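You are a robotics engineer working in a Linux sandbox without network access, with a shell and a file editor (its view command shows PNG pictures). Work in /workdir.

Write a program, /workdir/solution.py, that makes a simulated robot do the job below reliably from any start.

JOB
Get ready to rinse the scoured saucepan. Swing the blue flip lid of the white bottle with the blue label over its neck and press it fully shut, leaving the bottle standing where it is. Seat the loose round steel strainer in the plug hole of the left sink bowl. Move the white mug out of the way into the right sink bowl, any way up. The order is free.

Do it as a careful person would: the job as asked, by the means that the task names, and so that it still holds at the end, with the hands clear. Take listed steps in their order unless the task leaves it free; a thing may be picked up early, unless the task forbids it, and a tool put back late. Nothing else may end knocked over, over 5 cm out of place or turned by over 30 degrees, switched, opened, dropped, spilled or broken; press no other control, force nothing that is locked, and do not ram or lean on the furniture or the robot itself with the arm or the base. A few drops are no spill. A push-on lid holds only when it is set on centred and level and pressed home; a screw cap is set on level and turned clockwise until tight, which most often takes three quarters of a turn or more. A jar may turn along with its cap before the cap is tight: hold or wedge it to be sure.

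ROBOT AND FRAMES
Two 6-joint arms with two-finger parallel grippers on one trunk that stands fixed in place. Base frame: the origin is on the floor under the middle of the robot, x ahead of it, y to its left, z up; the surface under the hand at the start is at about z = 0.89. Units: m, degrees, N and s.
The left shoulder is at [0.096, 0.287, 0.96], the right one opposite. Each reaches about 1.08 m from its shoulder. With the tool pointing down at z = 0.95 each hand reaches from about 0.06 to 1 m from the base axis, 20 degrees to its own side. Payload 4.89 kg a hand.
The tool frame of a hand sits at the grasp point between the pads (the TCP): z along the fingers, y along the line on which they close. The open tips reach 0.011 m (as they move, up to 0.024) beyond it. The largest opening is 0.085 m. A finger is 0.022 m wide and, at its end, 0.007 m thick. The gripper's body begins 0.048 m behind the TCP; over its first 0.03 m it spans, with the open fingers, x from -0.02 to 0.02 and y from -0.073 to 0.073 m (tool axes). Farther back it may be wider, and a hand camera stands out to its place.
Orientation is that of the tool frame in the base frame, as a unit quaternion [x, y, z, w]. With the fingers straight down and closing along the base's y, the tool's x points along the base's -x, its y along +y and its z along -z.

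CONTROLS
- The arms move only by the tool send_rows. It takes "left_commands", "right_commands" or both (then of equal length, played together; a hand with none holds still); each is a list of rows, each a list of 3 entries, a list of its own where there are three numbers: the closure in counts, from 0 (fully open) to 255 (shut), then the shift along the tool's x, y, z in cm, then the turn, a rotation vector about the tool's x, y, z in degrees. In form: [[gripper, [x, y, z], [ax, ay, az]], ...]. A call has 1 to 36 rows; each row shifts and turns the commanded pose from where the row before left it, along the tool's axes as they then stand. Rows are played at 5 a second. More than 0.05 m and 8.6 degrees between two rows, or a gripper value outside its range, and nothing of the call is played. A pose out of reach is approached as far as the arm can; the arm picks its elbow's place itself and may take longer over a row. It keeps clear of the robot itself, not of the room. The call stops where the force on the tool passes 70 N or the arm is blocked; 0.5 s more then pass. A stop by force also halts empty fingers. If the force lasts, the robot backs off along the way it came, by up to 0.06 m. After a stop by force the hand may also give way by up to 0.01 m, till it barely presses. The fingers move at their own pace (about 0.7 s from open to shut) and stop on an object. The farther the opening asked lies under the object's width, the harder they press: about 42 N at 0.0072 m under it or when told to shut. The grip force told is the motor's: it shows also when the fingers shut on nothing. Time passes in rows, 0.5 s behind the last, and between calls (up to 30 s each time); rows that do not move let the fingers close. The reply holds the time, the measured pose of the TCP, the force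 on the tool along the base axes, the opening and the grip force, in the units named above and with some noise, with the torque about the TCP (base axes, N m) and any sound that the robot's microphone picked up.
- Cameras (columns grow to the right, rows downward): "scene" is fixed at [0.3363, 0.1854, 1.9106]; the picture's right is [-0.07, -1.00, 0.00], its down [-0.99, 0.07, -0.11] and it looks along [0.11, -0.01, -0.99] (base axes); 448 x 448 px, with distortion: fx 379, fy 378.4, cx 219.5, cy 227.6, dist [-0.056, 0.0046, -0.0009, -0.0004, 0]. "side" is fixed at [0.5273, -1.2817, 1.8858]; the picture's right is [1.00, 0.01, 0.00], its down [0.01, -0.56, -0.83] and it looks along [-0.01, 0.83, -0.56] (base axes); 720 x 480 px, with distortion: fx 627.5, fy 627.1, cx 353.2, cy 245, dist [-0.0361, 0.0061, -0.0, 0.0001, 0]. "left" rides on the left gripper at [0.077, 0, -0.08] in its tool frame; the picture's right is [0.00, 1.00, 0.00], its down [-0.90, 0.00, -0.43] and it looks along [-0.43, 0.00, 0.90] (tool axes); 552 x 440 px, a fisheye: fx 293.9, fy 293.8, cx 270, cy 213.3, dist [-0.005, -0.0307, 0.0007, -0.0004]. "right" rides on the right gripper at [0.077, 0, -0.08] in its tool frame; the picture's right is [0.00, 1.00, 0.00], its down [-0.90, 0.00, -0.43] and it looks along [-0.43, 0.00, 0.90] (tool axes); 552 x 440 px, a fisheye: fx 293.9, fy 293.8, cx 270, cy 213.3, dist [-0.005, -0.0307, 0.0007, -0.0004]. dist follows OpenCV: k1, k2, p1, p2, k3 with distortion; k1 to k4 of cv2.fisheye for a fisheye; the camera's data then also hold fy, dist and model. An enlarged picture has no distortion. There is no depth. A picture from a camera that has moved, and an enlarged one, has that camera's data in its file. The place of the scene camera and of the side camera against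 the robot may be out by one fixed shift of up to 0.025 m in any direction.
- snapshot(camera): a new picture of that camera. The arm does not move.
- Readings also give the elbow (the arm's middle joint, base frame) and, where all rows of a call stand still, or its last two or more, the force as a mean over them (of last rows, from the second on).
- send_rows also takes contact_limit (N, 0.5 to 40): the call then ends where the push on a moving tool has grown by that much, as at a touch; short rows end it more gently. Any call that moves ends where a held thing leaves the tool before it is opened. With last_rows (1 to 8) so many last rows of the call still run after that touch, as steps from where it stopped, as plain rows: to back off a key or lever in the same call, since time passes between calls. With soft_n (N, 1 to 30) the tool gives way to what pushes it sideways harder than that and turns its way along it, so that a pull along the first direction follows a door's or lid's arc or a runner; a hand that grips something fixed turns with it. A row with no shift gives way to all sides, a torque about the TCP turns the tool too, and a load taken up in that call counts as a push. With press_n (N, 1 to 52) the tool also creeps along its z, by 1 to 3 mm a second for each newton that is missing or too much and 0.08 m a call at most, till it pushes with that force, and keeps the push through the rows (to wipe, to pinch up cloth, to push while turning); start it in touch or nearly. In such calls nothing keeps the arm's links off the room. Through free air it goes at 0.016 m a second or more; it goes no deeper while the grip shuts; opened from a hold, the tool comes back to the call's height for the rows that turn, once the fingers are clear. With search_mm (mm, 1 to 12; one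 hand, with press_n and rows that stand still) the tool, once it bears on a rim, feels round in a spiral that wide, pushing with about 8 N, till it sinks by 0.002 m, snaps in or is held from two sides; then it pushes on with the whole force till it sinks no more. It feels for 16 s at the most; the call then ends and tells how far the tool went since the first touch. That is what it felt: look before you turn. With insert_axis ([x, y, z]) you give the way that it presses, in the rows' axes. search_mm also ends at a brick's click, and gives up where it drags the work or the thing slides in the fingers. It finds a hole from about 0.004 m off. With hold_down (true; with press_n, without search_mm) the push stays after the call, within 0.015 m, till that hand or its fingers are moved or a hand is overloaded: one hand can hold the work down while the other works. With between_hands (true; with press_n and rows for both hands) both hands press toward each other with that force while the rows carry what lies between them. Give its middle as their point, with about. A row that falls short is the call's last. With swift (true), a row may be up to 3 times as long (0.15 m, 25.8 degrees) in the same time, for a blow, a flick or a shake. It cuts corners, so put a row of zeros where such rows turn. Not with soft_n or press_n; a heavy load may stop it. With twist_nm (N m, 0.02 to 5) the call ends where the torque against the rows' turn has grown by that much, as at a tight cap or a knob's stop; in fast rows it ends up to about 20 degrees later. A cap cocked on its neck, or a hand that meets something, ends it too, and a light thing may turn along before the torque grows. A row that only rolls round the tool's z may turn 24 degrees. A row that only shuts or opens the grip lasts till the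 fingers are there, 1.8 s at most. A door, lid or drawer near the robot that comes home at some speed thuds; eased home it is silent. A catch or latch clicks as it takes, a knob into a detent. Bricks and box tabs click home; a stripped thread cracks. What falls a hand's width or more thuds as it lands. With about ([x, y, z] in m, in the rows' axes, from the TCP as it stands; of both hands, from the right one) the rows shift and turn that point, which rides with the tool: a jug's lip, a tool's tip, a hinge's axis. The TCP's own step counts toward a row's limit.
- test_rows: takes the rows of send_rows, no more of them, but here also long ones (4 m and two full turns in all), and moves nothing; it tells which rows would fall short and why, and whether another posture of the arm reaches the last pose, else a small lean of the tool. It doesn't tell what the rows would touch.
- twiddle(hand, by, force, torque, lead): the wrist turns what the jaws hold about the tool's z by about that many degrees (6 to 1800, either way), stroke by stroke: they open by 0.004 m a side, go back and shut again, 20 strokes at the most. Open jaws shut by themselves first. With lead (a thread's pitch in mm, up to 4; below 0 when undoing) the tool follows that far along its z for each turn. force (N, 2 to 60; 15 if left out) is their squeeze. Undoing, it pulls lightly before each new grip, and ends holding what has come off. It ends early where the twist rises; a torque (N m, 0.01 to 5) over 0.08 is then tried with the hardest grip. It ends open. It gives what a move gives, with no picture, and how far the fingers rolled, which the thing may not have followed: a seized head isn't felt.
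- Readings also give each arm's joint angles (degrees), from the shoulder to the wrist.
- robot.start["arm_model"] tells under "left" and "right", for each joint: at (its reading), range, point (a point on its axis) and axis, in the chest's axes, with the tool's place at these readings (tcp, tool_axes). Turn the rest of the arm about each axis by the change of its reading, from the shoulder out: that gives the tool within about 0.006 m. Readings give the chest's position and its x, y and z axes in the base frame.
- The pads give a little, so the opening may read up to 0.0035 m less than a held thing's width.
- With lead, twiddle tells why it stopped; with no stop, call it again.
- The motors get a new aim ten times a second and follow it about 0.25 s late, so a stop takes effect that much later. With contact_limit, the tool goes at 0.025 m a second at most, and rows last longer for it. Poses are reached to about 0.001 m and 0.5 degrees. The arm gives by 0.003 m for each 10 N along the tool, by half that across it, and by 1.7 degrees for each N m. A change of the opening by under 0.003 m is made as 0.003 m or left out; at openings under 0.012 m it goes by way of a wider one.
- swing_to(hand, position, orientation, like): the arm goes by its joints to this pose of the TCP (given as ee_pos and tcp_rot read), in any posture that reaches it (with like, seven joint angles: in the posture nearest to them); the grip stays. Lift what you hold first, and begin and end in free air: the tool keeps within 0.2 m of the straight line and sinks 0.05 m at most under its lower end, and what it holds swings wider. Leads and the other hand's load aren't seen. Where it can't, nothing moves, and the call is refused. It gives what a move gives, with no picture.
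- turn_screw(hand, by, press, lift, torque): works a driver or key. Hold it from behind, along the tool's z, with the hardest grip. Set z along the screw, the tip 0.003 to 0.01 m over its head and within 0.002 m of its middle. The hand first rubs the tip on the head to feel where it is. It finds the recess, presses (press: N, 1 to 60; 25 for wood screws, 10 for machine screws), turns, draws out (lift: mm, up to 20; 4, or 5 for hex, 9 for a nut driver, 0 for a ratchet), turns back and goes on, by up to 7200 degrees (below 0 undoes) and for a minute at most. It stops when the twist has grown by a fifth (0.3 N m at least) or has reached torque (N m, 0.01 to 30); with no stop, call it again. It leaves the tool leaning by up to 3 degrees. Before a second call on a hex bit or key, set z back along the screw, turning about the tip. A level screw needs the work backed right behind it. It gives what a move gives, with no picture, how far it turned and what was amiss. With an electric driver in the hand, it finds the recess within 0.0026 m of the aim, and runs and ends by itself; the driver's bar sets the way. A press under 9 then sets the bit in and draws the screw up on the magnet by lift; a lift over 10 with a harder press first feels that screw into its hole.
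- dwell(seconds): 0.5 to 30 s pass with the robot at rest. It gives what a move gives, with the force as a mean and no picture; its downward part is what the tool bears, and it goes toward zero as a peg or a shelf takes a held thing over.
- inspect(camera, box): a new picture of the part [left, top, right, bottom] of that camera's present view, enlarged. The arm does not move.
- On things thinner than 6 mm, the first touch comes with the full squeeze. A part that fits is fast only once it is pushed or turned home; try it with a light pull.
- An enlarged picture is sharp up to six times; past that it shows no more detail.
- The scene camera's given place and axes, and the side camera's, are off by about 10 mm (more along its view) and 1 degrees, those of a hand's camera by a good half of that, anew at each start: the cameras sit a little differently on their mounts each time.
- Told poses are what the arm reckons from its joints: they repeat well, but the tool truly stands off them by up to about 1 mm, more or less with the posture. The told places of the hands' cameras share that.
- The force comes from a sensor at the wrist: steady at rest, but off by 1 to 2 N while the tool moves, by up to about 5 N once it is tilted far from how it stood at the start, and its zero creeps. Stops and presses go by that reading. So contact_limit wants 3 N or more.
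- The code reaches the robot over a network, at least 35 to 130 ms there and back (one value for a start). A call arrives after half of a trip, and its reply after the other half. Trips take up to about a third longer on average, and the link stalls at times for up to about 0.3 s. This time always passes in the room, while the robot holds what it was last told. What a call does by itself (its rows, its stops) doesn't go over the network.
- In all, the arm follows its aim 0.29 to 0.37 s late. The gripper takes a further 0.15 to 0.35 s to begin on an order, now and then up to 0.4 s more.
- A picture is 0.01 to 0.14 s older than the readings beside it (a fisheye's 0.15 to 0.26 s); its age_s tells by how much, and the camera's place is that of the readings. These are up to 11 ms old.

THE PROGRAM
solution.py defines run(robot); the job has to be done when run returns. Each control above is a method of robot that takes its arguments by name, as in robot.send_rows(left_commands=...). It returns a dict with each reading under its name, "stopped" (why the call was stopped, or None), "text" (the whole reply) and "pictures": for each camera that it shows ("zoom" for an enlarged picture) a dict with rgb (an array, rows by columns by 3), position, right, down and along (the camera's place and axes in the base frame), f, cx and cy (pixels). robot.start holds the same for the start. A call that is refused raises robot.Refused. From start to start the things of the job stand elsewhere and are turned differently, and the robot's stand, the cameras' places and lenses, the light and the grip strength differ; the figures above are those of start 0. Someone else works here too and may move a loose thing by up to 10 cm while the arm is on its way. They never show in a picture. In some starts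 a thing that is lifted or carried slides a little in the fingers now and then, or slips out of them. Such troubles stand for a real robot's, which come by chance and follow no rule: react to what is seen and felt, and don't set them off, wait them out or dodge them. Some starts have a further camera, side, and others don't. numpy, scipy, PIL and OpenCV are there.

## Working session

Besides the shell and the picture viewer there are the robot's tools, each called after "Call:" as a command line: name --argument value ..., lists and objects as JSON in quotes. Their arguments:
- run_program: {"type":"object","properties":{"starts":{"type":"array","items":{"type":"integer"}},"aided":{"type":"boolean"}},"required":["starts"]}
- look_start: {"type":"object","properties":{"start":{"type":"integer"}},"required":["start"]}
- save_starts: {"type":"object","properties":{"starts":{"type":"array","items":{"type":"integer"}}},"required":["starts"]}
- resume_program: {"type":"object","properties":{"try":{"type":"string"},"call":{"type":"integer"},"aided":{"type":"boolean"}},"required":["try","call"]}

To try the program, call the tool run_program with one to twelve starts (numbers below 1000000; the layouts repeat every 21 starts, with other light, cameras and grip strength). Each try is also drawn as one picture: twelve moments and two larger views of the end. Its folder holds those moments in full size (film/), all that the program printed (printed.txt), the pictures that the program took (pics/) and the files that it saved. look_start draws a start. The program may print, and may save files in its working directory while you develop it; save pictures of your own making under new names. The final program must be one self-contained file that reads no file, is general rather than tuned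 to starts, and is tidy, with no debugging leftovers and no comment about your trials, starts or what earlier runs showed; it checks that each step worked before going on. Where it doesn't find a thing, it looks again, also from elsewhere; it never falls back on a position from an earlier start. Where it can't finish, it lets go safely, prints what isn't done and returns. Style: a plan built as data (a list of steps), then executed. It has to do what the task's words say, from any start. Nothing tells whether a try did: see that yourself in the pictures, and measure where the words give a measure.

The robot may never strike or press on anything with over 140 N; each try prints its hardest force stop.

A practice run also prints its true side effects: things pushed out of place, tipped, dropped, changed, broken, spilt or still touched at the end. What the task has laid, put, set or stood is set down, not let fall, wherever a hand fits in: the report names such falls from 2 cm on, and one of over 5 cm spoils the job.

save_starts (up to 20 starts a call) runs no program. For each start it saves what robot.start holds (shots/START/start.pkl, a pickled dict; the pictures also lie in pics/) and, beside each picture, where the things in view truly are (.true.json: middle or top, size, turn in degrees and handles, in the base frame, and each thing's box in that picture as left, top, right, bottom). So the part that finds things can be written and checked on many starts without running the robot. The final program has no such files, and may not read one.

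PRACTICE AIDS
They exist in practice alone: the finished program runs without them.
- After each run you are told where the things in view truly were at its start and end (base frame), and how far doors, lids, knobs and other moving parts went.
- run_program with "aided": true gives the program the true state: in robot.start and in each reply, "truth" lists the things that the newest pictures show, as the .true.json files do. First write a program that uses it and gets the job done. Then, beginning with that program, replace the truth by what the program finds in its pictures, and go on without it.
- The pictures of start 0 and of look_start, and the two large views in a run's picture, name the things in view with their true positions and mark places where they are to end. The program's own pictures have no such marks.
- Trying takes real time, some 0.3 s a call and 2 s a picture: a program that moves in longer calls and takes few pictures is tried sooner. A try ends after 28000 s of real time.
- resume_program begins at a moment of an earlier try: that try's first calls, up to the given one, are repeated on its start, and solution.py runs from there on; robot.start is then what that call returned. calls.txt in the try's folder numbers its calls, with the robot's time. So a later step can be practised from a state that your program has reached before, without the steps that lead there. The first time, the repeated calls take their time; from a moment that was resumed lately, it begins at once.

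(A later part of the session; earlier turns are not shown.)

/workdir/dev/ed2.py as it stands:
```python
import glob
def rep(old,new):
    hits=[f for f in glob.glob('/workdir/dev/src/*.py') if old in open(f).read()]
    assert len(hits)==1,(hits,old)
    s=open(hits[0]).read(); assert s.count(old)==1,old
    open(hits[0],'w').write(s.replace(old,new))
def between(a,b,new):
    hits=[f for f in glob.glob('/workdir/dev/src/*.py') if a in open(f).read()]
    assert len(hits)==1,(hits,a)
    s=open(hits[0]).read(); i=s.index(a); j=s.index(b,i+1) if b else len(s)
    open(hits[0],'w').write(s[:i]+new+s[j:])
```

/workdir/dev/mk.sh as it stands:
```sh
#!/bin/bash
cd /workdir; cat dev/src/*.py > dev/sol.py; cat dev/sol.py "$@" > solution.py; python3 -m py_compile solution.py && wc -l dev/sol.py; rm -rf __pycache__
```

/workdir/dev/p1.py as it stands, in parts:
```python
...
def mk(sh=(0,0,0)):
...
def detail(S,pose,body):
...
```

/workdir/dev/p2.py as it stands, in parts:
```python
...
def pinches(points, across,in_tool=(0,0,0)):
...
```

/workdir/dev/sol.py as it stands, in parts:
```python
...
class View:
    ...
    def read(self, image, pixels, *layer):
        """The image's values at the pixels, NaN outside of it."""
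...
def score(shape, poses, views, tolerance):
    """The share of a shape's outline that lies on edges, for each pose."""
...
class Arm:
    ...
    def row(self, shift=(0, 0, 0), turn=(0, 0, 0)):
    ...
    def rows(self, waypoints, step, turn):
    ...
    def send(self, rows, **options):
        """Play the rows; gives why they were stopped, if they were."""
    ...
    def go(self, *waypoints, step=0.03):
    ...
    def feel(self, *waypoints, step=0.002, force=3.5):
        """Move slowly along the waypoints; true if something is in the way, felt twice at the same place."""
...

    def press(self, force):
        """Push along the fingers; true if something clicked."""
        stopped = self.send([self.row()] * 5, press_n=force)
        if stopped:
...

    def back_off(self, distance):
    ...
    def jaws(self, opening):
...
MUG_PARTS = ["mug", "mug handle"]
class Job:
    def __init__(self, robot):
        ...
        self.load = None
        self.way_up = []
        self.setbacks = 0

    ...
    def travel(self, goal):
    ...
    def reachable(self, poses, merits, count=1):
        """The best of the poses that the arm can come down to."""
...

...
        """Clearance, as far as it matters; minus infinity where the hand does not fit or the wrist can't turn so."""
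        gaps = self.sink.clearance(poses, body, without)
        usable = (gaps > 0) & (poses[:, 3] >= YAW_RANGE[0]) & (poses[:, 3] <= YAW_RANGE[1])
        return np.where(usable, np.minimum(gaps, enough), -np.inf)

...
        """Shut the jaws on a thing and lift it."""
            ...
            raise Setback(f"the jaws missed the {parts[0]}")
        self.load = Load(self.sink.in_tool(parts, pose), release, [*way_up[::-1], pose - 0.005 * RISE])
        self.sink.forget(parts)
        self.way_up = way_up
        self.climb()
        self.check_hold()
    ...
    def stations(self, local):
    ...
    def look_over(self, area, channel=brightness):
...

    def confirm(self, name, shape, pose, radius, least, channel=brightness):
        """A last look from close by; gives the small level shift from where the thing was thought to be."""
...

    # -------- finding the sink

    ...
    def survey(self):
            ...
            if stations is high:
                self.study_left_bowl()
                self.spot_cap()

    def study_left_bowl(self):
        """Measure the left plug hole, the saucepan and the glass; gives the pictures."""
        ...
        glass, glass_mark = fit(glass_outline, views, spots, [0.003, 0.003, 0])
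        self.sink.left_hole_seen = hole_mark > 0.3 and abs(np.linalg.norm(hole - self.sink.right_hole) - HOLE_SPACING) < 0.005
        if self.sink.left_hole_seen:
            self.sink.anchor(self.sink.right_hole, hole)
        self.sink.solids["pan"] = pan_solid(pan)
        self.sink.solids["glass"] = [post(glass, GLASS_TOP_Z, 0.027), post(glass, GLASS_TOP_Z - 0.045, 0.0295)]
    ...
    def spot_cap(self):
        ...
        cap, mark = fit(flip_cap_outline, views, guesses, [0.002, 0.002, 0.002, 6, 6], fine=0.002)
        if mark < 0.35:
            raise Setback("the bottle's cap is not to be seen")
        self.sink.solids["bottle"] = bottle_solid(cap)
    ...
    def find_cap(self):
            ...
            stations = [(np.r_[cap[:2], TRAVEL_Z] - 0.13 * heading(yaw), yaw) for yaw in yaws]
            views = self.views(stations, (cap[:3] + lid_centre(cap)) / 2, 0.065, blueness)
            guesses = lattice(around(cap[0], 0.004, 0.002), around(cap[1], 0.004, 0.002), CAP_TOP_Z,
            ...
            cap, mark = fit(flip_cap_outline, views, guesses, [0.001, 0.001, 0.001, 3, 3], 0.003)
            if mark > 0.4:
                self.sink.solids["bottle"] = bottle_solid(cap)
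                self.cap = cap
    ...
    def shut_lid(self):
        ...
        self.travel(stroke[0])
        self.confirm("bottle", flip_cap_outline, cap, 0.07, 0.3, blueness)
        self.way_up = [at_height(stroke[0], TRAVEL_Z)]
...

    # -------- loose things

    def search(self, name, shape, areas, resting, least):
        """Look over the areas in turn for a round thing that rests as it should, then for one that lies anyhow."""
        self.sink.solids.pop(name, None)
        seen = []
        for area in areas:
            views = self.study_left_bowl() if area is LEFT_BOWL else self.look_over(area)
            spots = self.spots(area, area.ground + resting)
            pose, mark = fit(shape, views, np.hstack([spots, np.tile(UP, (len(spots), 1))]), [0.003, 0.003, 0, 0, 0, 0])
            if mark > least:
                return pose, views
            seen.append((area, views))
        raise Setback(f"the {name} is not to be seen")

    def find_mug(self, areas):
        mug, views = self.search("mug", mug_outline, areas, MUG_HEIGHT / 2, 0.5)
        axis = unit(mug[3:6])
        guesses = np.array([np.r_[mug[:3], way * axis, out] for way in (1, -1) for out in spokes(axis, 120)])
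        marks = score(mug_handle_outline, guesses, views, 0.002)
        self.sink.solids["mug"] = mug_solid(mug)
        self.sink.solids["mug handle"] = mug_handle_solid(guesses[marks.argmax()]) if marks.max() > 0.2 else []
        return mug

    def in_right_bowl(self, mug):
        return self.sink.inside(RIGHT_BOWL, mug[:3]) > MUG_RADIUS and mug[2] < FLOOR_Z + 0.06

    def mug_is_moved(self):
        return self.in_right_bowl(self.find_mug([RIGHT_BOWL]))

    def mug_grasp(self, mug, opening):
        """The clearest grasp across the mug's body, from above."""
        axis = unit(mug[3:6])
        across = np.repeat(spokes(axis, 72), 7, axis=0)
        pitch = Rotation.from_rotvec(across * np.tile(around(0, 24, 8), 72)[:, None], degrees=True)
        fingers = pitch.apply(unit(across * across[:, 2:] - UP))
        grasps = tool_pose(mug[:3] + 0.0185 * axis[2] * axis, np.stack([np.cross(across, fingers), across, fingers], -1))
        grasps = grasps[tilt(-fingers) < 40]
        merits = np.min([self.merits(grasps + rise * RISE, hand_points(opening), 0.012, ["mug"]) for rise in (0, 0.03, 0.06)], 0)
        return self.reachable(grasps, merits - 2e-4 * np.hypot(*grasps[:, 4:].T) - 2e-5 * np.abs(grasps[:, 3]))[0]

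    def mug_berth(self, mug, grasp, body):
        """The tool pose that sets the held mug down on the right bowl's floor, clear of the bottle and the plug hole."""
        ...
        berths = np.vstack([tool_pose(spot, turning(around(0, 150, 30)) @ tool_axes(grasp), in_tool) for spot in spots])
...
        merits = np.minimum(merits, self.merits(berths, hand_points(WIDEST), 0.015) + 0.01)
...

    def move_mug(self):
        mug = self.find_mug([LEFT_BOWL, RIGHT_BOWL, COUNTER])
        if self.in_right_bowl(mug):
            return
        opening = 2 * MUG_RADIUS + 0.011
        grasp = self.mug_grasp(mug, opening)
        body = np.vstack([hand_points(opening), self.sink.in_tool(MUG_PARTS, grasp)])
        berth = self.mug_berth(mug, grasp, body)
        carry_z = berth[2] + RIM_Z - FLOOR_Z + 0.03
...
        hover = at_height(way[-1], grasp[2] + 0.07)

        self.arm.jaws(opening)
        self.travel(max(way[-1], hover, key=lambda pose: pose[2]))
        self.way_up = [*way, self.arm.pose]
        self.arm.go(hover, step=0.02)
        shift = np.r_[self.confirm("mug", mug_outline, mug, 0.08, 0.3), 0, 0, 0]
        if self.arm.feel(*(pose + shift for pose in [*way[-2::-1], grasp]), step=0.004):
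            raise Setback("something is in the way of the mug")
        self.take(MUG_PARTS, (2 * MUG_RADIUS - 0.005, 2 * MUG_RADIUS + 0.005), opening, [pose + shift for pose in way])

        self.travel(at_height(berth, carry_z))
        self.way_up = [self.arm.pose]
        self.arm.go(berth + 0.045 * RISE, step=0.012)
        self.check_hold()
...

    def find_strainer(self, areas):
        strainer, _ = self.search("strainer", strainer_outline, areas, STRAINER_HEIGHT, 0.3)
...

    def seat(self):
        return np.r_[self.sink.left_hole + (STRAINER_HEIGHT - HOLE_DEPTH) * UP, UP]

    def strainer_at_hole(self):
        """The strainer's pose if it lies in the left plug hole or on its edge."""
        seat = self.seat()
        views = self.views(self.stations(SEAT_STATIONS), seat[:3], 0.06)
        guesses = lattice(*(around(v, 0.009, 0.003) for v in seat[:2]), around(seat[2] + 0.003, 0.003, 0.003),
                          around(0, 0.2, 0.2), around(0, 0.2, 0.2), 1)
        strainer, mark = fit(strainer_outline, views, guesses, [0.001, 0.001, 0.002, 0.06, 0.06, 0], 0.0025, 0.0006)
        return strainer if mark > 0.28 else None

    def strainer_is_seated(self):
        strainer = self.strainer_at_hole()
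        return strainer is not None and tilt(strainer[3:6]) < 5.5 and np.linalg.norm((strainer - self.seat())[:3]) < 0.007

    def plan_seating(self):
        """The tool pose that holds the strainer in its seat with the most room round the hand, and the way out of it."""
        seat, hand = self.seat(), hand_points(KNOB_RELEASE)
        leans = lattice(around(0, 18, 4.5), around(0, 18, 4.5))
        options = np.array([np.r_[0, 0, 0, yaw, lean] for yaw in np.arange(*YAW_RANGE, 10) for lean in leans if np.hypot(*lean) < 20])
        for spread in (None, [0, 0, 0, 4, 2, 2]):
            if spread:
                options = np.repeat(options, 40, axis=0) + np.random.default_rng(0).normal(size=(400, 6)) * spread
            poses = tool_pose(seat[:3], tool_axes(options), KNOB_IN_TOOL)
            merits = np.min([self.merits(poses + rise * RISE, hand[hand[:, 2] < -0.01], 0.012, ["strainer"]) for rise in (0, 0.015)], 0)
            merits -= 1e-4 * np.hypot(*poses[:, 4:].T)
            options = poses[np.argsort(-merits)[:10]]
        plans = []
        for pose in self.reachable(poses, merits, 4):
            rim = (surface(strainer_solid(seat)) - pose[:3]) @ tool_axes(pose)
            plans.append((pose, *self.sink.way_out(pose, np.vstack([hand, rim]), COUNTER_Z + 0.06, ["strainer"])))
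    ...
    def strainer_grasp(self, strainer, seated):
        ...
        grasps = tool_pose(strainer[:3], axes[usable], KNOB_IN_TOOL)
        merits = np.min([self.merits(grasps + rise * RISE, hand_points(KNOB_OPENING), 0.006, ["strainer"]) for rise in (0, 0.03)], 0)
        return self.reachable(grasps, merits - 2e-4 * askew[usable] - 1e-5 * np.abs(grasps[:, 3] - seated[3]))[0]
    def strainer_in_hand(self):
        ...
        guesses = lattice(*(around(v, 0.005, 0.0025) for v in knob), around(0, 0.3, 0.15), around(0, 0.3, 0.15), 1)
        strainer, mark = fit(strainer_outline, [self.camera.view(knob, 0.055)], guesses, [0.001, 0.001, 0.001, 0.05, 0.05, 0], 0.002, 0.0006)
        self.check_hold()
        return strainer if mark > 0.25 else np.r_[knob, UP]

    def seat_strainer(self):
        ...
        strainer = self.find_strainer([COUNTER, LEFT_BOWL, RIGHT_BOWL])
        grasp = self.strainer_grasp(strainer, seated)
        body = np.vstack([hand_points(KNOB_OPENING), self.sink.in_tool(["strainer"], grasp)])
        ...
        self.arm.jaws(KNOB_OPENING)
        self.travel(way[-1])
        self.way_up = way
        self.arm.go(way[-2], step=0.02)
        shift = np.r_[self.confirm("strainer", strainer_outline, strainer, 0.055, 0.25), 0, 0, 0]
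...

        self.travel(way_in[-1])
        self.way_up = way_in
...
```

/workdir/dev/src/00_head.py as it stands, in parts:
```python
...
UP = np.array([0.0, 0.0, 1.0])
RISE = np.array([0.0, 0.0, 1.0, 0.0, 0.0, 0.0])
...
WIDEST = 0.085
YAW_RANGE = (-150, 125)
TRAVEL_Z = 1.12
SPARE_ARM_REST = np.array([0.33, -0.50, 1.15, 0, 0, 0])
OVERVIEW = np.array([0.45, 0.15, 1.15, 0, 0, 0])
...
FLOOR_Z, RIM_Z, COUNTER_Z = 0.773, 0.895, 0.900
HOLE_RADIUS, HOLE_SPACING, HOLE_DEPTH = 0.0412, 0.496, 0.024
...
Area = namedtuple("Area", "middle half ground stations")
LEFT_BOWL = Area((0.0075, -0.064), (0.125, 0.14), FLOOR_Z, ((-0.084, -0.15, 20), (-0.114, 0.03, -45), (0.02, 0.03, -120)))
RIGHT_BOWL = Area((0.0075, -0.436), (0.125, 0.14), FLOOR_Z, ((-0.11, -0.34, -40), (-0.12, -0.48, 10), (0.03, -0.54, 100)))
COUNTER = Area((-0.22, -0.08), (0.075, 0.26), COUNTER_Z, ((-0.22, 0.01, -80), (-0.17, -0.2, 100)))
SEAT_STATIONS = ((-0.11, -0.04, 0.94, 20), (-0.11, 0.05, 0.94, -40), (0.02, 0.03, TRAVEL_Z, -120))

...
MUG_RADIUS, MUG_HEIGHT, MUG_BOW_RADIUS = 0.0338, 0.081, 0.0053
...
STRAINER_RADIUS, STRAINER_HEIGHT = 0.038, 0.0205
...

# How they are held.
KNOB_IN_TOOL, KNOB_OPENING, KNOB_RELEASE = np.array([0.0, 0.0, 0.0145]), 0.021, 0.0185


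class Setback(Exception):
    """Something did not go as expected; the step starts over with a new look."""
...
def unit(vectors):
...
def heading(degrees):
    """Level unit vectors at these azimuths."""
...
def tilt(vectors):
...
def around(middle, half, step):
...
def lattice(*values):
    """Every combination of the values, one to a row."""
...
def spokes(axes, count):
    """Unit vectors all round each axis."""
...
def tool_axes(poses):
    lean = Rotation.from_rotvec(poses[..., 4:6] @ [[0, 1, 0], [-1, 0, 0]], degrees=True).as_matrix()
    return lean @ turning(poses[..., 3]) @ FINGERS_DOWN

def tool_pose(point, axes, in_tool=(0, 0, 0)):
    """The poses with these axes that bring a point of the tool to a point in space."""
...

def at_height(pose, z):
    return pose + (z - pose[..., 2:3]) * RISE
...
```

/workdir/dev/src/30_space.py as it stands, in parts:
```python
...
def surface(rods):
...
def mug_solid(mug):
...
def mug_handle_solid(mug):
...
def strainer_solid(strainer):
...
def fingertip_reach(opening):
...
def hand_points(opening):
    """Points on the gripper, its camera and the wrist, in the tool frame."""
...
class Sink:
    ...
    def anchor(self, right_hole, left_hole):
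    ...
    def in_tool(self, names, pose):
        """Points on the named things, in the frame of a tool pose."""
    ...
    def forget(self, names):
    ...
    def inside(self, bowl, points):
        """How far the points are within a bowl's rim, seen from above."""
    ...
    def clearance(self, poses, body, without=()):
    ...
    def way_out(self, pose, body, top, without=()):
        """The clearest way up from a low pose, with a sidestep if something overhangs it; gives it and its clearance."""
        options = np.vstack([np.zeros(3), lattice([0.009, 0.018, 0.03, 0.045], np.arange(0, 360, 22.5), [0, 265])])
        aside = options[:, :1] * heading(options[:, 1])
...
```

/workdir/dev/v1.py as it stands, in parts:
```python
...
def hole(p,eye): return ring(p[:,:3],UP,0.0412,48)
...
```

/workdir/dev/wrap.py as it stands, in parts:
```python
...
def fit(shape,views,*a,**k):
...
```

```bash
cd /workdir/dev && python3 - <<'E'
from ed2 import *
rep('''SEAT_STATIONS =''','''DIVIDER = Area((-0.03, -0.25), (0.12, 0.045), RIM_Z, ((-0.09, -0.15, -70), (-0.06, -0.35, 80)))
SEAT_STATIONS =''')
rep('''def at_height(pose, z):''','''def pinches(points, across, in_tool, steepest):
    """Tool poses from above, at several pitches, that close along each of the directions at each of the points."""
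    across = np.vstack([across, -across])
    down = unit(across * across[:, 2:] - UP)
    pitched = [Rotation.from_rotvec(across * pitch, degrees=True).apply(down) for pitch in around(0, steepest, 8)]
    axes = np.concatenate([np.stack([np.cross(across, fingers), across, fingers], -1) for fingers in pitched])
    return np.vstack([tool_pose(point, axes[tilt(-axes[..., 2]) < steepest], in_tool) for point in points])


def shifted(poses, shift):
    return np.asarray(poses) + shift @ np.eye(3, 6)


def lean(poses):
    return np.linalg.norm(poses[..., 4:6], axis=-1)


def at_height(pose, z):''')
rep('''    lean = Rotation.from_rotvec(poses[..., 4:6] @ [[0, 1, 0], [-1, 0, 0]], degrees=True).as_matrix()
    return lean @''','''    leaning = Rotation.from_rotvec(poses[..., 4:6] @ [[0, 1, 0], [-1, 0, 0]], degrees=True).as_matrix()
    return leaning @''')
s=open('src/20_shapes.py').read().rstrip('\n')+'''


# A thing to be found: the radius of a ball that holds it, and the scores from which it is plainly or likely there.
Thing = namedtuple("Thing", "name outline channel extent plain likely")
CAP = Thing("bottle's cap", flip_cap_outline, blueness, 0.07, 0.45, 0.38)
MUG = Thing("mug", mug_outline, brightness, 0.08, 0.55, 0.38)
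STRAINER = Thing("strainer", strainer_outline, brightness, 0.058, 0.38, 0.25)

'''
open('src/20_shapes.py','w').write(s)
between('    def confirm','    # -------- finding the sink','''    def confirm(self, thing, pose):
        """A last look from close by; gives the small level shift from where the thing was thought to be."""
        view = self.camera.view(pose[:3], thing.extent, thing.channel)
        guesses = lattice(around(pose[0], 0.012, 0.002), around(pose[1], 0.012, 0.002), *pose[2:])
        seen, mark = fit(thing.outline, [view], guesses, 0.001 * (np.arange(len(pose)) < 2), 0.002)
        if mark < 0.8 * thing.likely or np.linalg.norm(seen - pose) > 0.005:
            raise Setback(f"the {thing.name} is not where it was")
        return (seen - pose)[:3]

    def close_in(self, thing, pose, way, goal, gap):
        """Come down a way, stop a gap short of the goal to look, and feel on to it; true if the fingers touch."""
        hover = at_height(way[-1], goal[2] + gap)
        self.travel(at_height(hover, max(hover[2], way[-1][2])))
        self.way_up = [self.arm.pose]
        self.arm.go(hover, step=0.02)
        *way, goal = shifted([*way, goal], self.confirm(thing, pose))
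        self.way_up = way
        return self.arm.feel(*way[-2::-1], goal, step=0.003)

''')
rep('''def take(self, parts, widths, release, way_up):''','''def take(self, parts, widths, release):''')
rep('''[*way_up[::-1], pose - 0.005 * RISE])
        self.sink.forget(parts)
        self.way_up = way_up
''','''[*self.way_up[::-1], pose - 0.005 * RISE])
        self.sink.forget(parts)
''')
rep('''if mark < 0.35:
            raise Setback("the bottle's cap is not to be seen")''','''if mark < CAP.likely:
            raise Setback("the bottle's cap is not to be seen")''')
rep("if mark > 0.4:\n                self.sink.solids","if mark > CAP.plain:\n                self.sink.solids")
rep("0.065, blueness)","CAP.extent, blueness)")
rep('''self.confirm("bottle", flip_cap_outline, cap, 0.07, 0.3, blueness)''','self.confirm(CAP, cap)')
rep('''        self.way_up = []
        self.arm.go(*stroke[1:]''','''        self.confirm(CAP, cap)
        self.way_up = []
        self.arm.go(*stroke[1:]''')
between('    # -------- loose things','    def in_right_bowl','''    # -------- loose things

    def search(self, thing, areas, height):
        """Look over the areas in turn for a thing that stands level, then in the same pictures for one that is tipped.

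        `height` tells how far its centre is above the ground for an axis.
        """
        def rests(area, axes, step):
            spots = self.spots(area, area.ground, step)
            return np.vstack([np.hstack([spots + height(axis) * UP, np.tile(axis, (len(spots), 1))]) for axis in axes])

        freedom, looks = [0.004, 0.004, 0.006, 0.1, 0.1, 0.1], []
        for area in areas:
            views = self.study_left_bowl() if area is LEFT_BOWL else self.look_over(area)
            pose, mark = fit(thing.outline, views, rests(area, [UP], 0.005), [0.003, 0.003, 0, 0, 0, 0])
            if mark > thing.plain:
                leaning, leaning_mark = fit(thing.outline, views, np.tile(pose, (30, 1)), freedom)
                return leaning if leaning_mark > mark + 0.1 else pose, views
            looks.append((area, views))
        axes = [np.cos(np.radians(angle)) * UP + np.sin(np.radians(angle)) * out
                for angle, count in ((0, 1), (25, 8), (50, 15), (70, 18), (90, 19)) for out in spokes(UP, count)]
        finds = [(*fit(thing.outline, views, rests(area, axes, 0.008), freedom, 0.007, keep=60), views) for area, views in looks]
        pose, mark, views = max(finds, key=lambda find: find[1])
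        if mark < thing.likely:
            raise Setback(f"the {thing.name} is not to be seen")
        return pose, views

    # -------- the mug

    def find_mug(self, areas):
        self.sink.forget(MUG_PARTS)
        mug, views = self.search(MUG, areas, lambda axis: MUG_HEIGHT / 2 * axis[2] + MUG_RADIUS * np.hypot(*axis[:2]))
        axis = unit(mug[3:6])
        guesses = np.array([np.r_[mug[:3], way * axis, out] for way in (1, -1) for out in spokes(axis, 240)])
        marks = score(mug_handle_outline, guesses, views, 0.002)
        self.sink.solids["mug"] = mug_solid(mug)
        self.sink.solids["mug handle"] = mug_handle_solid(guesses[marks.argmax()]) if marks.max() > 0.22 else []
        return mug

''')
between('    def mug_grasp','    def mug_berth','''    def mug_pinches(self, mug, opening, depth, steepest):
        """Poses with the fingers astride the mug and its axis so far beyond the grasp point, and their merits."""
        axis = unit(mug[3:6])
        poses = pinches(mug[:3] + np.linspace(-0.028, 0.028, 6)[:, None] * axis, spokes(axis, 48)[:24], depth * UP, steepest)
        hand = hand_points(opening)
        poses = poses[self.merits(poses, hand[hand[:, 2] < 0], 0.002) >= 0.002]
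        off_centre = np.abs((poses[:, :3] + depth * tool_axes(poses)[..., 2] - mug[:3]) @ axis)
        merits = self.merits(poses, hand, 0.01, ["mug"], rises=(0, 0.03, 0.06))
        return poses, merits - 0.15 * off_centre - 1.5e-4 * lean(poses) - 1e-5 * np.abs(poses[:, 3])

    def free_mug(self, mug):
        """Set the fingertips on a mug that lies where the jaws can't get round it, and slide it to where there is room."""
        for opening in (0.045, 0.02, 0):
            depth = fingertip_reach(opening) + np.sqrt(MUG_RADIUS ** 2 - opening ** 2 / 4)
            poses, merits = self.mug_pinches(mug, opening, depth, 26)
            if np.isfinite(merits).any():
                break
        touch = self.reachable(poses, merits)[0]
        upper = self.sink.in_tool(MUG_PARTS, touch)
        upper = upper[(upper @ tool_axes(touch).T)[:, 2] + touch[2] > mug[2] - 0.015]
        slides = shifted(touch, spokes(UP, 24)[:, None] * np.arange(0, 0.07, 0.005)[:, None])
        room = self.sink.clearance(slides, upper, MUG_PARTS)
        passable = (room > min(room[0, 0], 0) - 0.002) & (self.sink.clearance(slides, hand_points(opening), MUG_PARTS) > 0)
        room = np.where(np.logical_and.accumulate(passable, axis=1), room, -np.inf)
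        goal = slides.reshape(-1, 6)[room.argmax()]
        way, _ = self.sink.way_out(touch, hand_points(opening), COUNTER_Z + 0.06, ["mug"])

        self.arm.jaws(opening)
        if not self.close_in(MUG, mug, way, touch - 0.008 * RISE, 0.05):
            raise Setback("the mug is not under the fingers")
        self.way_up = []
        self.sink.forget(MUG_PARTS)
        try:
            self.arm.press(5)
            self.arm.press(5, self.arm.pose + goal - touch)
        finally:
            self.arm.back_off(0.05)

''')
rep('''merits = np.min([self.merits(berths + rise * RISE, body, 0.025, MUG_PARTS) for rise in (0.025, 0.09, 0.155)], 0)''','merits = self.merits(berths, body, 0.025, MUG_PARTS, rises=(0.025, 0.09, 0.165))')
between('    def move_mug','        self.travel(at_height(berth','''    def move_mug(self):
        mug = self.find_mug([LEFT_BOWL, RIGHT_BOWL, DIVIDER])
        if self.in_right_bowl(mug):
            return
        grasps, merits = self.mug_pinches(mug, MUG_OPENING, 0, 42)
        if not np.isfinite(merits).any():
            self.free_mug(mug)
            raise Setback("the mug had to be slid free first")
        grasp = self.reachable(grasps, merits)[0]
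        body = np.vstack([hand_points(MUG_OPENING), self.sink.in_tool(MUG_PARTS, grasp)])
        berth = self.mug_berth(mug, grasp, body)
        carry_z = berth[2] + RIM_Z - FLOOR_Z + 0.045
        way, _ = self.sink.way_out(grasp, body, carry_z, MUG_PARTS)

        self.arm.jaws(MUG_OPENING)
        if self.close_in(MUG, mug, way, grasp, 0.075) and self.arm.pose[2] > grasp[2] + 0.005:
            raise Setback("something is in the way of the mug")
        self.take(MUG_PARTS, (2 * MUG_RADIUS - 0.005, 2 * MUG_RADIUS + 0.005), MUG_OPENING)

''')
rep("self.arm.go(berth + 0.045 * RISE, step=0.012)","self.arm.go(berth + 0.055 * RISE, step=0.012)")
rep("# How they are held.\n","# How they are held.\nMUG_OPENING = 2 * MUG_RADIUS + 0.011\n")
rep('''    def merits(self, poses, body, enough, without=()):''','''    def merits(self, poses, body, enough, without=(), rises=(0,)):''')
rep('''        gaps = self.sink.clearance(poses, body, without)
        usable''','''        gaps = np.min([self.sink.clearance(poses + rise * RISE, body, without) for rise in rises], axis=0)
        usable''')
rep('''    def press(self, force):
        """Push along the fingers; true if something clicked."""
        stopped = self.send([self.row()] * 5, press_n=force)''','''    def press(self, force, *waypoints):
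        """Push along the fingers, on the spot or while moving along waypoints; true if something clicked."""
        stopped = self.send(self.rows(waypoints, 0.003, 2) if waypoints else [self.row()] * 5, press_n=force)''')
between('    def find_strainer','    def seat(self)','')
between('    def strainer_at_hole','    def plan_seating','''    def strainer_at_hole(self):
        """A close look at a strainer that lies in the left plug hole or on its edge."""
        seat = self.seat()
        views = self.views(self.stations(SEAT_STATIONS), seat[:3], STRAINER.extent)
        guesses = lattice(*(around(v, 0.012, 0.003) for v in seat[:2]), around(seat[2] + 0.003, 0.003, 0.003),
                          around(0, 0.2, 0.2), around(0, 0.2, 0.2), 1)
        strainer, mark = fit(strainer_outline, views, guesses, [0.001, 0.001, 0.002, 0.06, 0.06, 0], 0.0025, 0.0006)
        if mark < STRAINER.likely:
            raise Setback("the strainer is not in the plug hole")
        return strainer

    def sunk(self, strainer):
        """Whether the whole rim is down in the plug hole."""
        return surface(strainer_solid(strainer))[:, 2].max() < FLOOR_Z + 0.0025

    def strainer_is_seated(self):
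        return self.sunk(self.strainer_at_hole())

    def find_strainer(self):
        self.sink.forget(["strainer"])
        strainer, _ = self.search(STRAINER, [LEFT_BOWL, COUNTER, DIVIDER, RIGHT_BOWL],
                                  lambda axis: np.hypot(STRAINER_HEIGHT * axis[2], STRAINER_RADIUS * np.hypot(*axis[:2])))
        if np.linalg.norm((strainer - self.seat())[:2]) < 0.015:
            strainer = self.strainer_at_hole()
        self.sink.solids["strainer"] = strainer_solid(strainer)
        return strainer

''')
between('        leans = lattice(around(0, 18','        plans = []','''        upright = np.r_[seat[:3], 0, 0, 0]
        aside = self.sink.way_out(upright, surface(strainer_solid(np.r_[0, 0, 0, -UP])), RIM_Z, ["strainer"])[0][-2] - upright
        aside[4:] = -WRIST_LEVER * aside[:2]
        options = lattice(0, 0, 0, np.arange(*YAW_RANGE, 10), around(0, 18, 4.5), around(0, 18, 4.5))
        for _ in range(3):
            poses = tool_pose(seat[:3], tool_axes(options[lean(options) < 19]), KNOB_IN_TOOL)
            merits = np.min([self.merits(poses + step, hand[hand[:, 2] < -0.01], 0.012, ["strainer"])
                             for step in (0, 0.015 * RISE, aside)], axis=0) - 1e-4 * lean(poses)
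            options = np.repeat(poses[np.argsort(-merits)[:10]], 25, axis=0)
            options[:, 3:] += np.random.default_rng(0).normal(size=(len(options), 3)) * [3, 1.5, 1.5]
''')
rep("[0, 265])","[0, WRIST_LEVER])")
rep("YAW_RANGE = (-150, 125)\n","YAW_RANGE = (-150, 125)\nWRIST_LEVER = 265  # degrees of lean for each metre that the fingers step aside under a wrist that stays put\n")
rep('''merits = np.min([self.merits(grasps + rise * RISE, hand_points(KNOB_OPENING), 0.006, ["strainer"]) for rise in (0, 0.03)], 0)''','''merits = self.merits(grasps, hand_points(KNOB_OPENING), 0.006, ["strainer"], rises=(0, 0.03))''')
between('''        self.study_left_bowl()
        if not self.sink.left_hole_seen''','        grasp = self.strainer_grasp','''        strainer = self.find_strainer()
        if not self.sink.left_hole_seen:
            raise Setback("the left plug hole is not to be seen")
        if self.sunk(strainer) and self.sink.inside(LEFT_BOWL, strainer[:3]) > 0:
            return
        seated, way_in = self.plan_seating()
''')
between('''        self.travel(way[-1])
        self.way_up = way
''','''        self.travel(way_in[-1])''','''        if not self.close_in(STRAINER, strainer, way, grasp - 0.009 * RISE, 0.04) or self.arm.pose[2] > grasp[2] + 0.005:
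            raise Setback("the fingers did not get down beside the strainer's knob")
        self.take(["strainer"], (0.009, 0.016), KNOB_RELEASE)

''')
rep('''        self.sink.left_hole_seen = hole_mark > 0.3 and abs(np.linalg.norm(hole - self.sink.right_hole) - HOLE_SPACING) < 0.005
        if self.sink.left_hole_seen:
            self.sink.anchor(self.sink.right_hole, hole)
''','''        if hole_mark > 0.4 and abs(np.linalg.norm(hole - self.sink.right_hole) - HOLE_SPACING) < 0.005:
            self.sink.anchor(self.sink.right_hole, hole)
            self.sink.left_hole_seen = True
''')
rep("self.camera.view(knob, 0.055)","self.camera.view(knob, STRAINER.extent)")
rep("strainer if mark > 0.25 else","strainer if mark > STRAINER.likely else")
E
./mk.sh dev/wrap.py; grep -h 'study_left_bowl hole' ../runs/017*/trace.txt | awk '{print $(NF-1)}' | sort -n | head -5 | xargs; grep -h 'flip_cap' ../runs/017*/trace.txt | awk '{print $3, $(NF-2), $(NF-1)}' | sort | xargs; cat > p3.py <<'E'
from p1 import *
class A:
    def reaches(s,*a): return True
rng=np.random.default_rng(0)
for sh in [(0,0,0),(-.05,0,0),(-.05,.05,0)]:
    S=mk(sh); J=Job.__new__(Job); J.sink=S; J.arm=A()
    for k in range(2):
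        if k: S.anchor(S.right_hole,S.left_hole+[-.001,-.001,0])
        t=time.time(); p,way=J.plan_seating(); hand=hand_points(KNOB_RELEASE); B=np.vstack([hand,(surface(strainer_solid(J.seat()))-p[:3])@tool_axes(p)])
        print(p,way[-1]-p,time.time()-t); print('   ',detail(S,p,hand[hand[:,2]<-.01])); print('   ',detail(S,way[3],B))
    mug=np.r_[np.array([.5133,.2415,.8135])+sh,0,0,1,heading(102.)]; S.solids['mug']=mug_solid(mug); S.solids['mug handle']=mug_handle_solid(mug)
    t=time.time(); G,m=J.mug_pinches(mug[:6],MUG_OPENING,0,42); g=G[m.argmax()]; S.forget(['mug']); print('mug',g,detail(S,g,hand_points(MUG_OPENING)),time.time()-t)
E
python3 p3.py; grep -nE ' 17[89]\.' ../runs/017_start19/calls.txt
```

```text
1200 dev/sol.py
0.55 0.55 0.55 0.56 0.56
confirm 120.7358] 0.67 confirm 120.8945] 0.67 confirm 121.0569] 0.68 confirm 121.1516] 0.68 confirm 121.6816] 0.68 confirm ] 0.67 confirm ] 0.68 confirm ] 0.69 find_cap -2.7667] 0.6 find_cap -3.5349] 0.6 find_cap -5.9155] 0.6 find_cap -7.0008] 0.6 find_cap -7.6926] 0.6 find_cap 0.4518] 0.6 find_cap 120.7358] 0.73 find_cap 120.8945] 0.73 find_cap 121.0569] 0.72 find_cap 121.1516] 0.71 find_cap 121.6816] 0.72 find_cap ] 0.6 find_cap ] 0.6 find_cap ] 0.71 find_cap ] 0.72 find_cap ] 0.73 spot_cap 117.4237] 0.57 spot_cap 118.3587] 0.55 spot_cap 118.3769] 0.62 spot_cap 119.3052] 0.55 spot_cap 120.0349] 0.55 spot_cap 123.2118] 0.63 spot_cap 124.2539] 0.62 spot_cap ] 0.63
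[  0.5809   0.3883   0.7833  40.2268 -12.2834  13.0586] [ 0.0069  0.0166  0.1767  0.     -1.8254 -4.4069] 3.2933812141418457
    wall 6.4 [0 0 0]  pan0 6.5 [ 14 -65 -66]  pan2 7.4 [ 20 -24 -23]  bowl 12.2 [  8  24 -10]
    wall 7.3 [0 0 0]  glass1 8.0 [-32 -19  23]  glass0 10.5 [-32 -19  23]  pan2 11.8 [38  1 13]
[  0.5798   0.3872   0.7833  41.6193 -12.6857  12.7886] [ 0.0069  0.0166  0.1767  0.     -1.8254 -4.4069] 3.5091443061828613
    pan0 6.2 [ 14 -65 -66]  pan2 6.2 [ 20 -24 -23]  wall 6.7 [0 0 0]  bowl 12.2 [  8  24 -10]
    wall 7.7 [0 0 0]  glass1 9.3 [-32 -19  23]  pan2 10.6 [38  2 13]  glass0 11.8 [-32 -19  23]
mug [  0.5133   0.2415   0.8303 -21.8699  -0.      -0.    ] mug handle0 6.6 [ 11  39 -10]  pan0 6.8 [-20  54 -27]  bowl 9.3 [ 14 -72 -34]  mug handle1 11.8 [11 47  5] 1.1093549728393555
[  0.5309   0.3882   0.7833  40.4177 -12.4295  12.96  ] [ 0.      0.018   0.1767  0.      0.     -4.77  ] 3.3472397327423096
    pan0 6.5 [ 14 -65 -66]  pan2 7.4 [ 20 -24 -23]  bowl 12.2 [  8  24 -10]  wall 12.7 [0 0 0]
    pan2 7.1 [38  1 13]  bowl 12.2 [11 17 23]  wall 13.6 [0 0 0]  glass1 14.8 [-32 -19  23]
[  0.5297   0.3871   0.7833  43.2434 -13.0668  12.4314] [ 0.0069  0.0166  0.1767  0.     -1.8254 -4.4069] 3.426974296569824
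    pan0 6.1 [ 14 -65 -66]  pan2 6.5 [ 20 -24 -23]  bowl 12.2 [  8  24 -10]  wall 13.9 [0 0 0]
    glass1 9.3 [-31 -20  24]  pan2 10.6 [38  3 13]  glass0 11.8 [-31 -20  24]  bowl 12.0 [ 4 17 23]
mug [  0.4633   0.2415   0.8303 -21.8699  -0.      -0.    ] mug handle0 6.6 [ 11  39 -10]  pan0 6.8 [-20  54 -27]  bowl 9.3 [ 14 -72 -34]  mug handle1 11.8 [11 47  5] 1.1871485710144043
[  0.5309   0.4382   0.7833  40.4177 -12.4295  12.96  ] [ 0.      0.018   0.1767  0.      0.     -4.77  ] 3.3641257286071777
    pan0 6.5 [ 14 -65 -66]  pan2 7.4 [ 20 -24 -23]  bowl 12.2 [  8  24 -10]  glass0 13.4 [-57 -30 -84]
    pan2 7.1 [38  1 13]  bowl 12.2 [11 17 23]  glass1 14.8 [-32 -19  23]  glass0 17.3 [-32 -19  23]
[  0.5297   0.4371   0.7833  43.2434 -13.0668  12.4314] [ 0.0069  0.0166  0.1767  0.     -1.8254 -4.4069] 3.4102888107299805
    pan0 6.1 [ 14 -65 -66]  pan2 6.5 [ 20 -24 -23]  bowl 12.2 [  8  24 -10]  glass0 16.4 [-57 -30 -84]
    glass1 9.3 [-31 -20  24]  pan2 10.6 [38  3 13]  glass0 11.8 [-31 -20  24]  bowl 12.0 [ 4 17 23]
mug [  0.4633   0.2915   0.8303 -21.8699  -0.      -0.    ] mug handle0 6.6 [ 11  39 -10]  pan0 6.8 [-20  54 -27]  bowl 9.3 [ 14 -72 -34]  mug handle1 11.8 [11 47  5] 1.1128101348876953
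112:112 178.5 s send_rows
```

```bash
cd /workdir; ls; ls dev dev/src; wc -l dev/src/*; cat dev/mk.sh; cat dev/wrap.py
```

```text
dev
pics
runs
shots
solution.py
start0
dev:
M.pkl
a.png
arm.py
b.png
c.png
cal1.py
col.py
col2.py
col3.py
d.png
e1.py
e2.py
e3.py
e4.py
e5.py
e6.py
e7.py
e8.py
e9.py
ed.py
ed2.py
geo.py
lib0.py
m0.npy
m1.py
m2.py
mk.sh
mont.py
ov.py
p1.py
p2.py
p3.py
show.py
sol.py
src
strainer_views.pkl
t2.py
table.py
v1.py
v10.py
v11.py
v12.py
v13.py
v14.py
v15.py
v2.py
v3.py
v4.py
v5.py
v6.py
v7.py
v8.py
v9.py
wrap.py
x1.py

dev/src:
00_head.py
10_vision.py
20_shapes.py
30_space.py
40_arm.py
50_job.py
60_plan.py
  148 dev/src/00_head.py
  128 dev/src/10_vision.py
   90 dev/src/20_shapes.py
  158 dev/src/30_space.py
  120 dev/src/40_arm.py
  515 dev/src/50_job.py
   41 dev/src/60_plan.py
 1200 total
#!/bin/bash
cd /workdir; cat dev/src/*.py > dev/sol.py; cat dev/sol.py "$@" > solution.py; python3 -m py_compile solution.py && wc -l dev/sol.py; rm -rf __pycache__


# ---- development wrapper
import pickle as _pk, time as _t, sys as _sys
np.set_printoptions(precision=4,suppress=True,linewidth=200)
_LOG=[]; _OUT=open('trace.txt','w'); _print=print; _T0=_t.time(); _NOW=[0]
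def _tr(*a): _print(_NOW[0],*a,file=_OUT,flush=True)
def print(*a): _print(*a); _tr('PRINT',*a)
_fit=fit
def fit(shape,views,*a,**k):
    t=_t.time(); p,m=_fit(shape,views,*a,**k); _tr('fit',_sys._getframe(1).f_code.co_name,shape.__name__,[v.n for v in views],p,round(m,2),'%.1fs'%(_t.time()-t)); return p,m
_vi=View.__init__
def _vinit(s,picture,tool,correction,channel=brightness):
    _vi(s,picture,tool,correction,channel); s.n=len(_LOG); _LOG.append(dict(tag=channel.__name__[:2],cam='',pic=picture,tool=tool,corr=correction.copy(),truth=dict(_Spy.truth)))
View.__init__=_vinit
def _spy(cls,name,show=lambda s,r:r):
    f=getattr(cls,name)
    def g(s,*a,**k):
        t=_t.time(); r=f(s,*a,**k); _tr(name,show(s,r),'%.1fs'%(_t.time()-t)); return r
    setattr(cls,name,g)
_spy(Camera,'calibrate',lambda s,r:(r,s.correction[:3]*1000,np.degrees(s.correction[3:])))
_spy(Sink,'way_out',lambda s,r:(r[0][0],r[0][-1]-r[0][0],round(float(r[1]),4)))
_spy(Job,'reachable',lambda s,r:r[0])
class _Spy:
    truth={}; seen={}
    def __init__(s,r): s.r=r; s.start=r.start; s.Refused=r.Refused
    def __getattr__(s,n):
        def f(**k):
            r=getattr(s.r,n)(**k); out=[]; _NOW[0]=r.get('time',_NOW[0])
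            for t in r.get('truth',[]):
                _Spy.truth[t['name']]=t
                if t['name'] in('cream cleaner','mug','sink strainer','saucepan','drinking glass','cream cleaner flip lid'):
                    cur=np.r_[t['centre'],t.get('yaw',t.get('now'))/1000,t.get('tilt',0)/1000]
                    if np.abs(cur-s.seen.get(t['name'],cur)).max()>0.0015: out.append(f"{t['name'][-8:]} {t['centre']} y{cur[3]*1000:.0f} t{cur[4]*1000:.0f}")
                    if out or t['name'] not in s.seen: s.seen[t['name']]=cur
            ex={a:b for a,b in r.items() if not a.startswith(('left','right','chest','hardest','every','stopped')) and a not in('text','pictures','truth','time','stopped')}
            if n=='send_rows' and (out or r['stopped'] or ex or len(k)>1): _tr('   ',np.array(r['left_ee_pos']),'w',r['left_grip_width'],r['left_contact_force'],{a:b for a,b in k.items() if 'comm' not in a} or '',('TOUCH' if 'as was asked' in str(r['stopped']) else (r['stopped'] or '')[:70]),ex or '',*out)
            elif out: _tr('   ',n,*out)
            return r
        return f
_run=run
def run(robot):
    try: _run(_Spy(robot))
    finally: _pk.dump(_LOG,open('log.pkl','wb')); _tr('real',_t.time()-_T0,'cpu',_t.process_time())
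```

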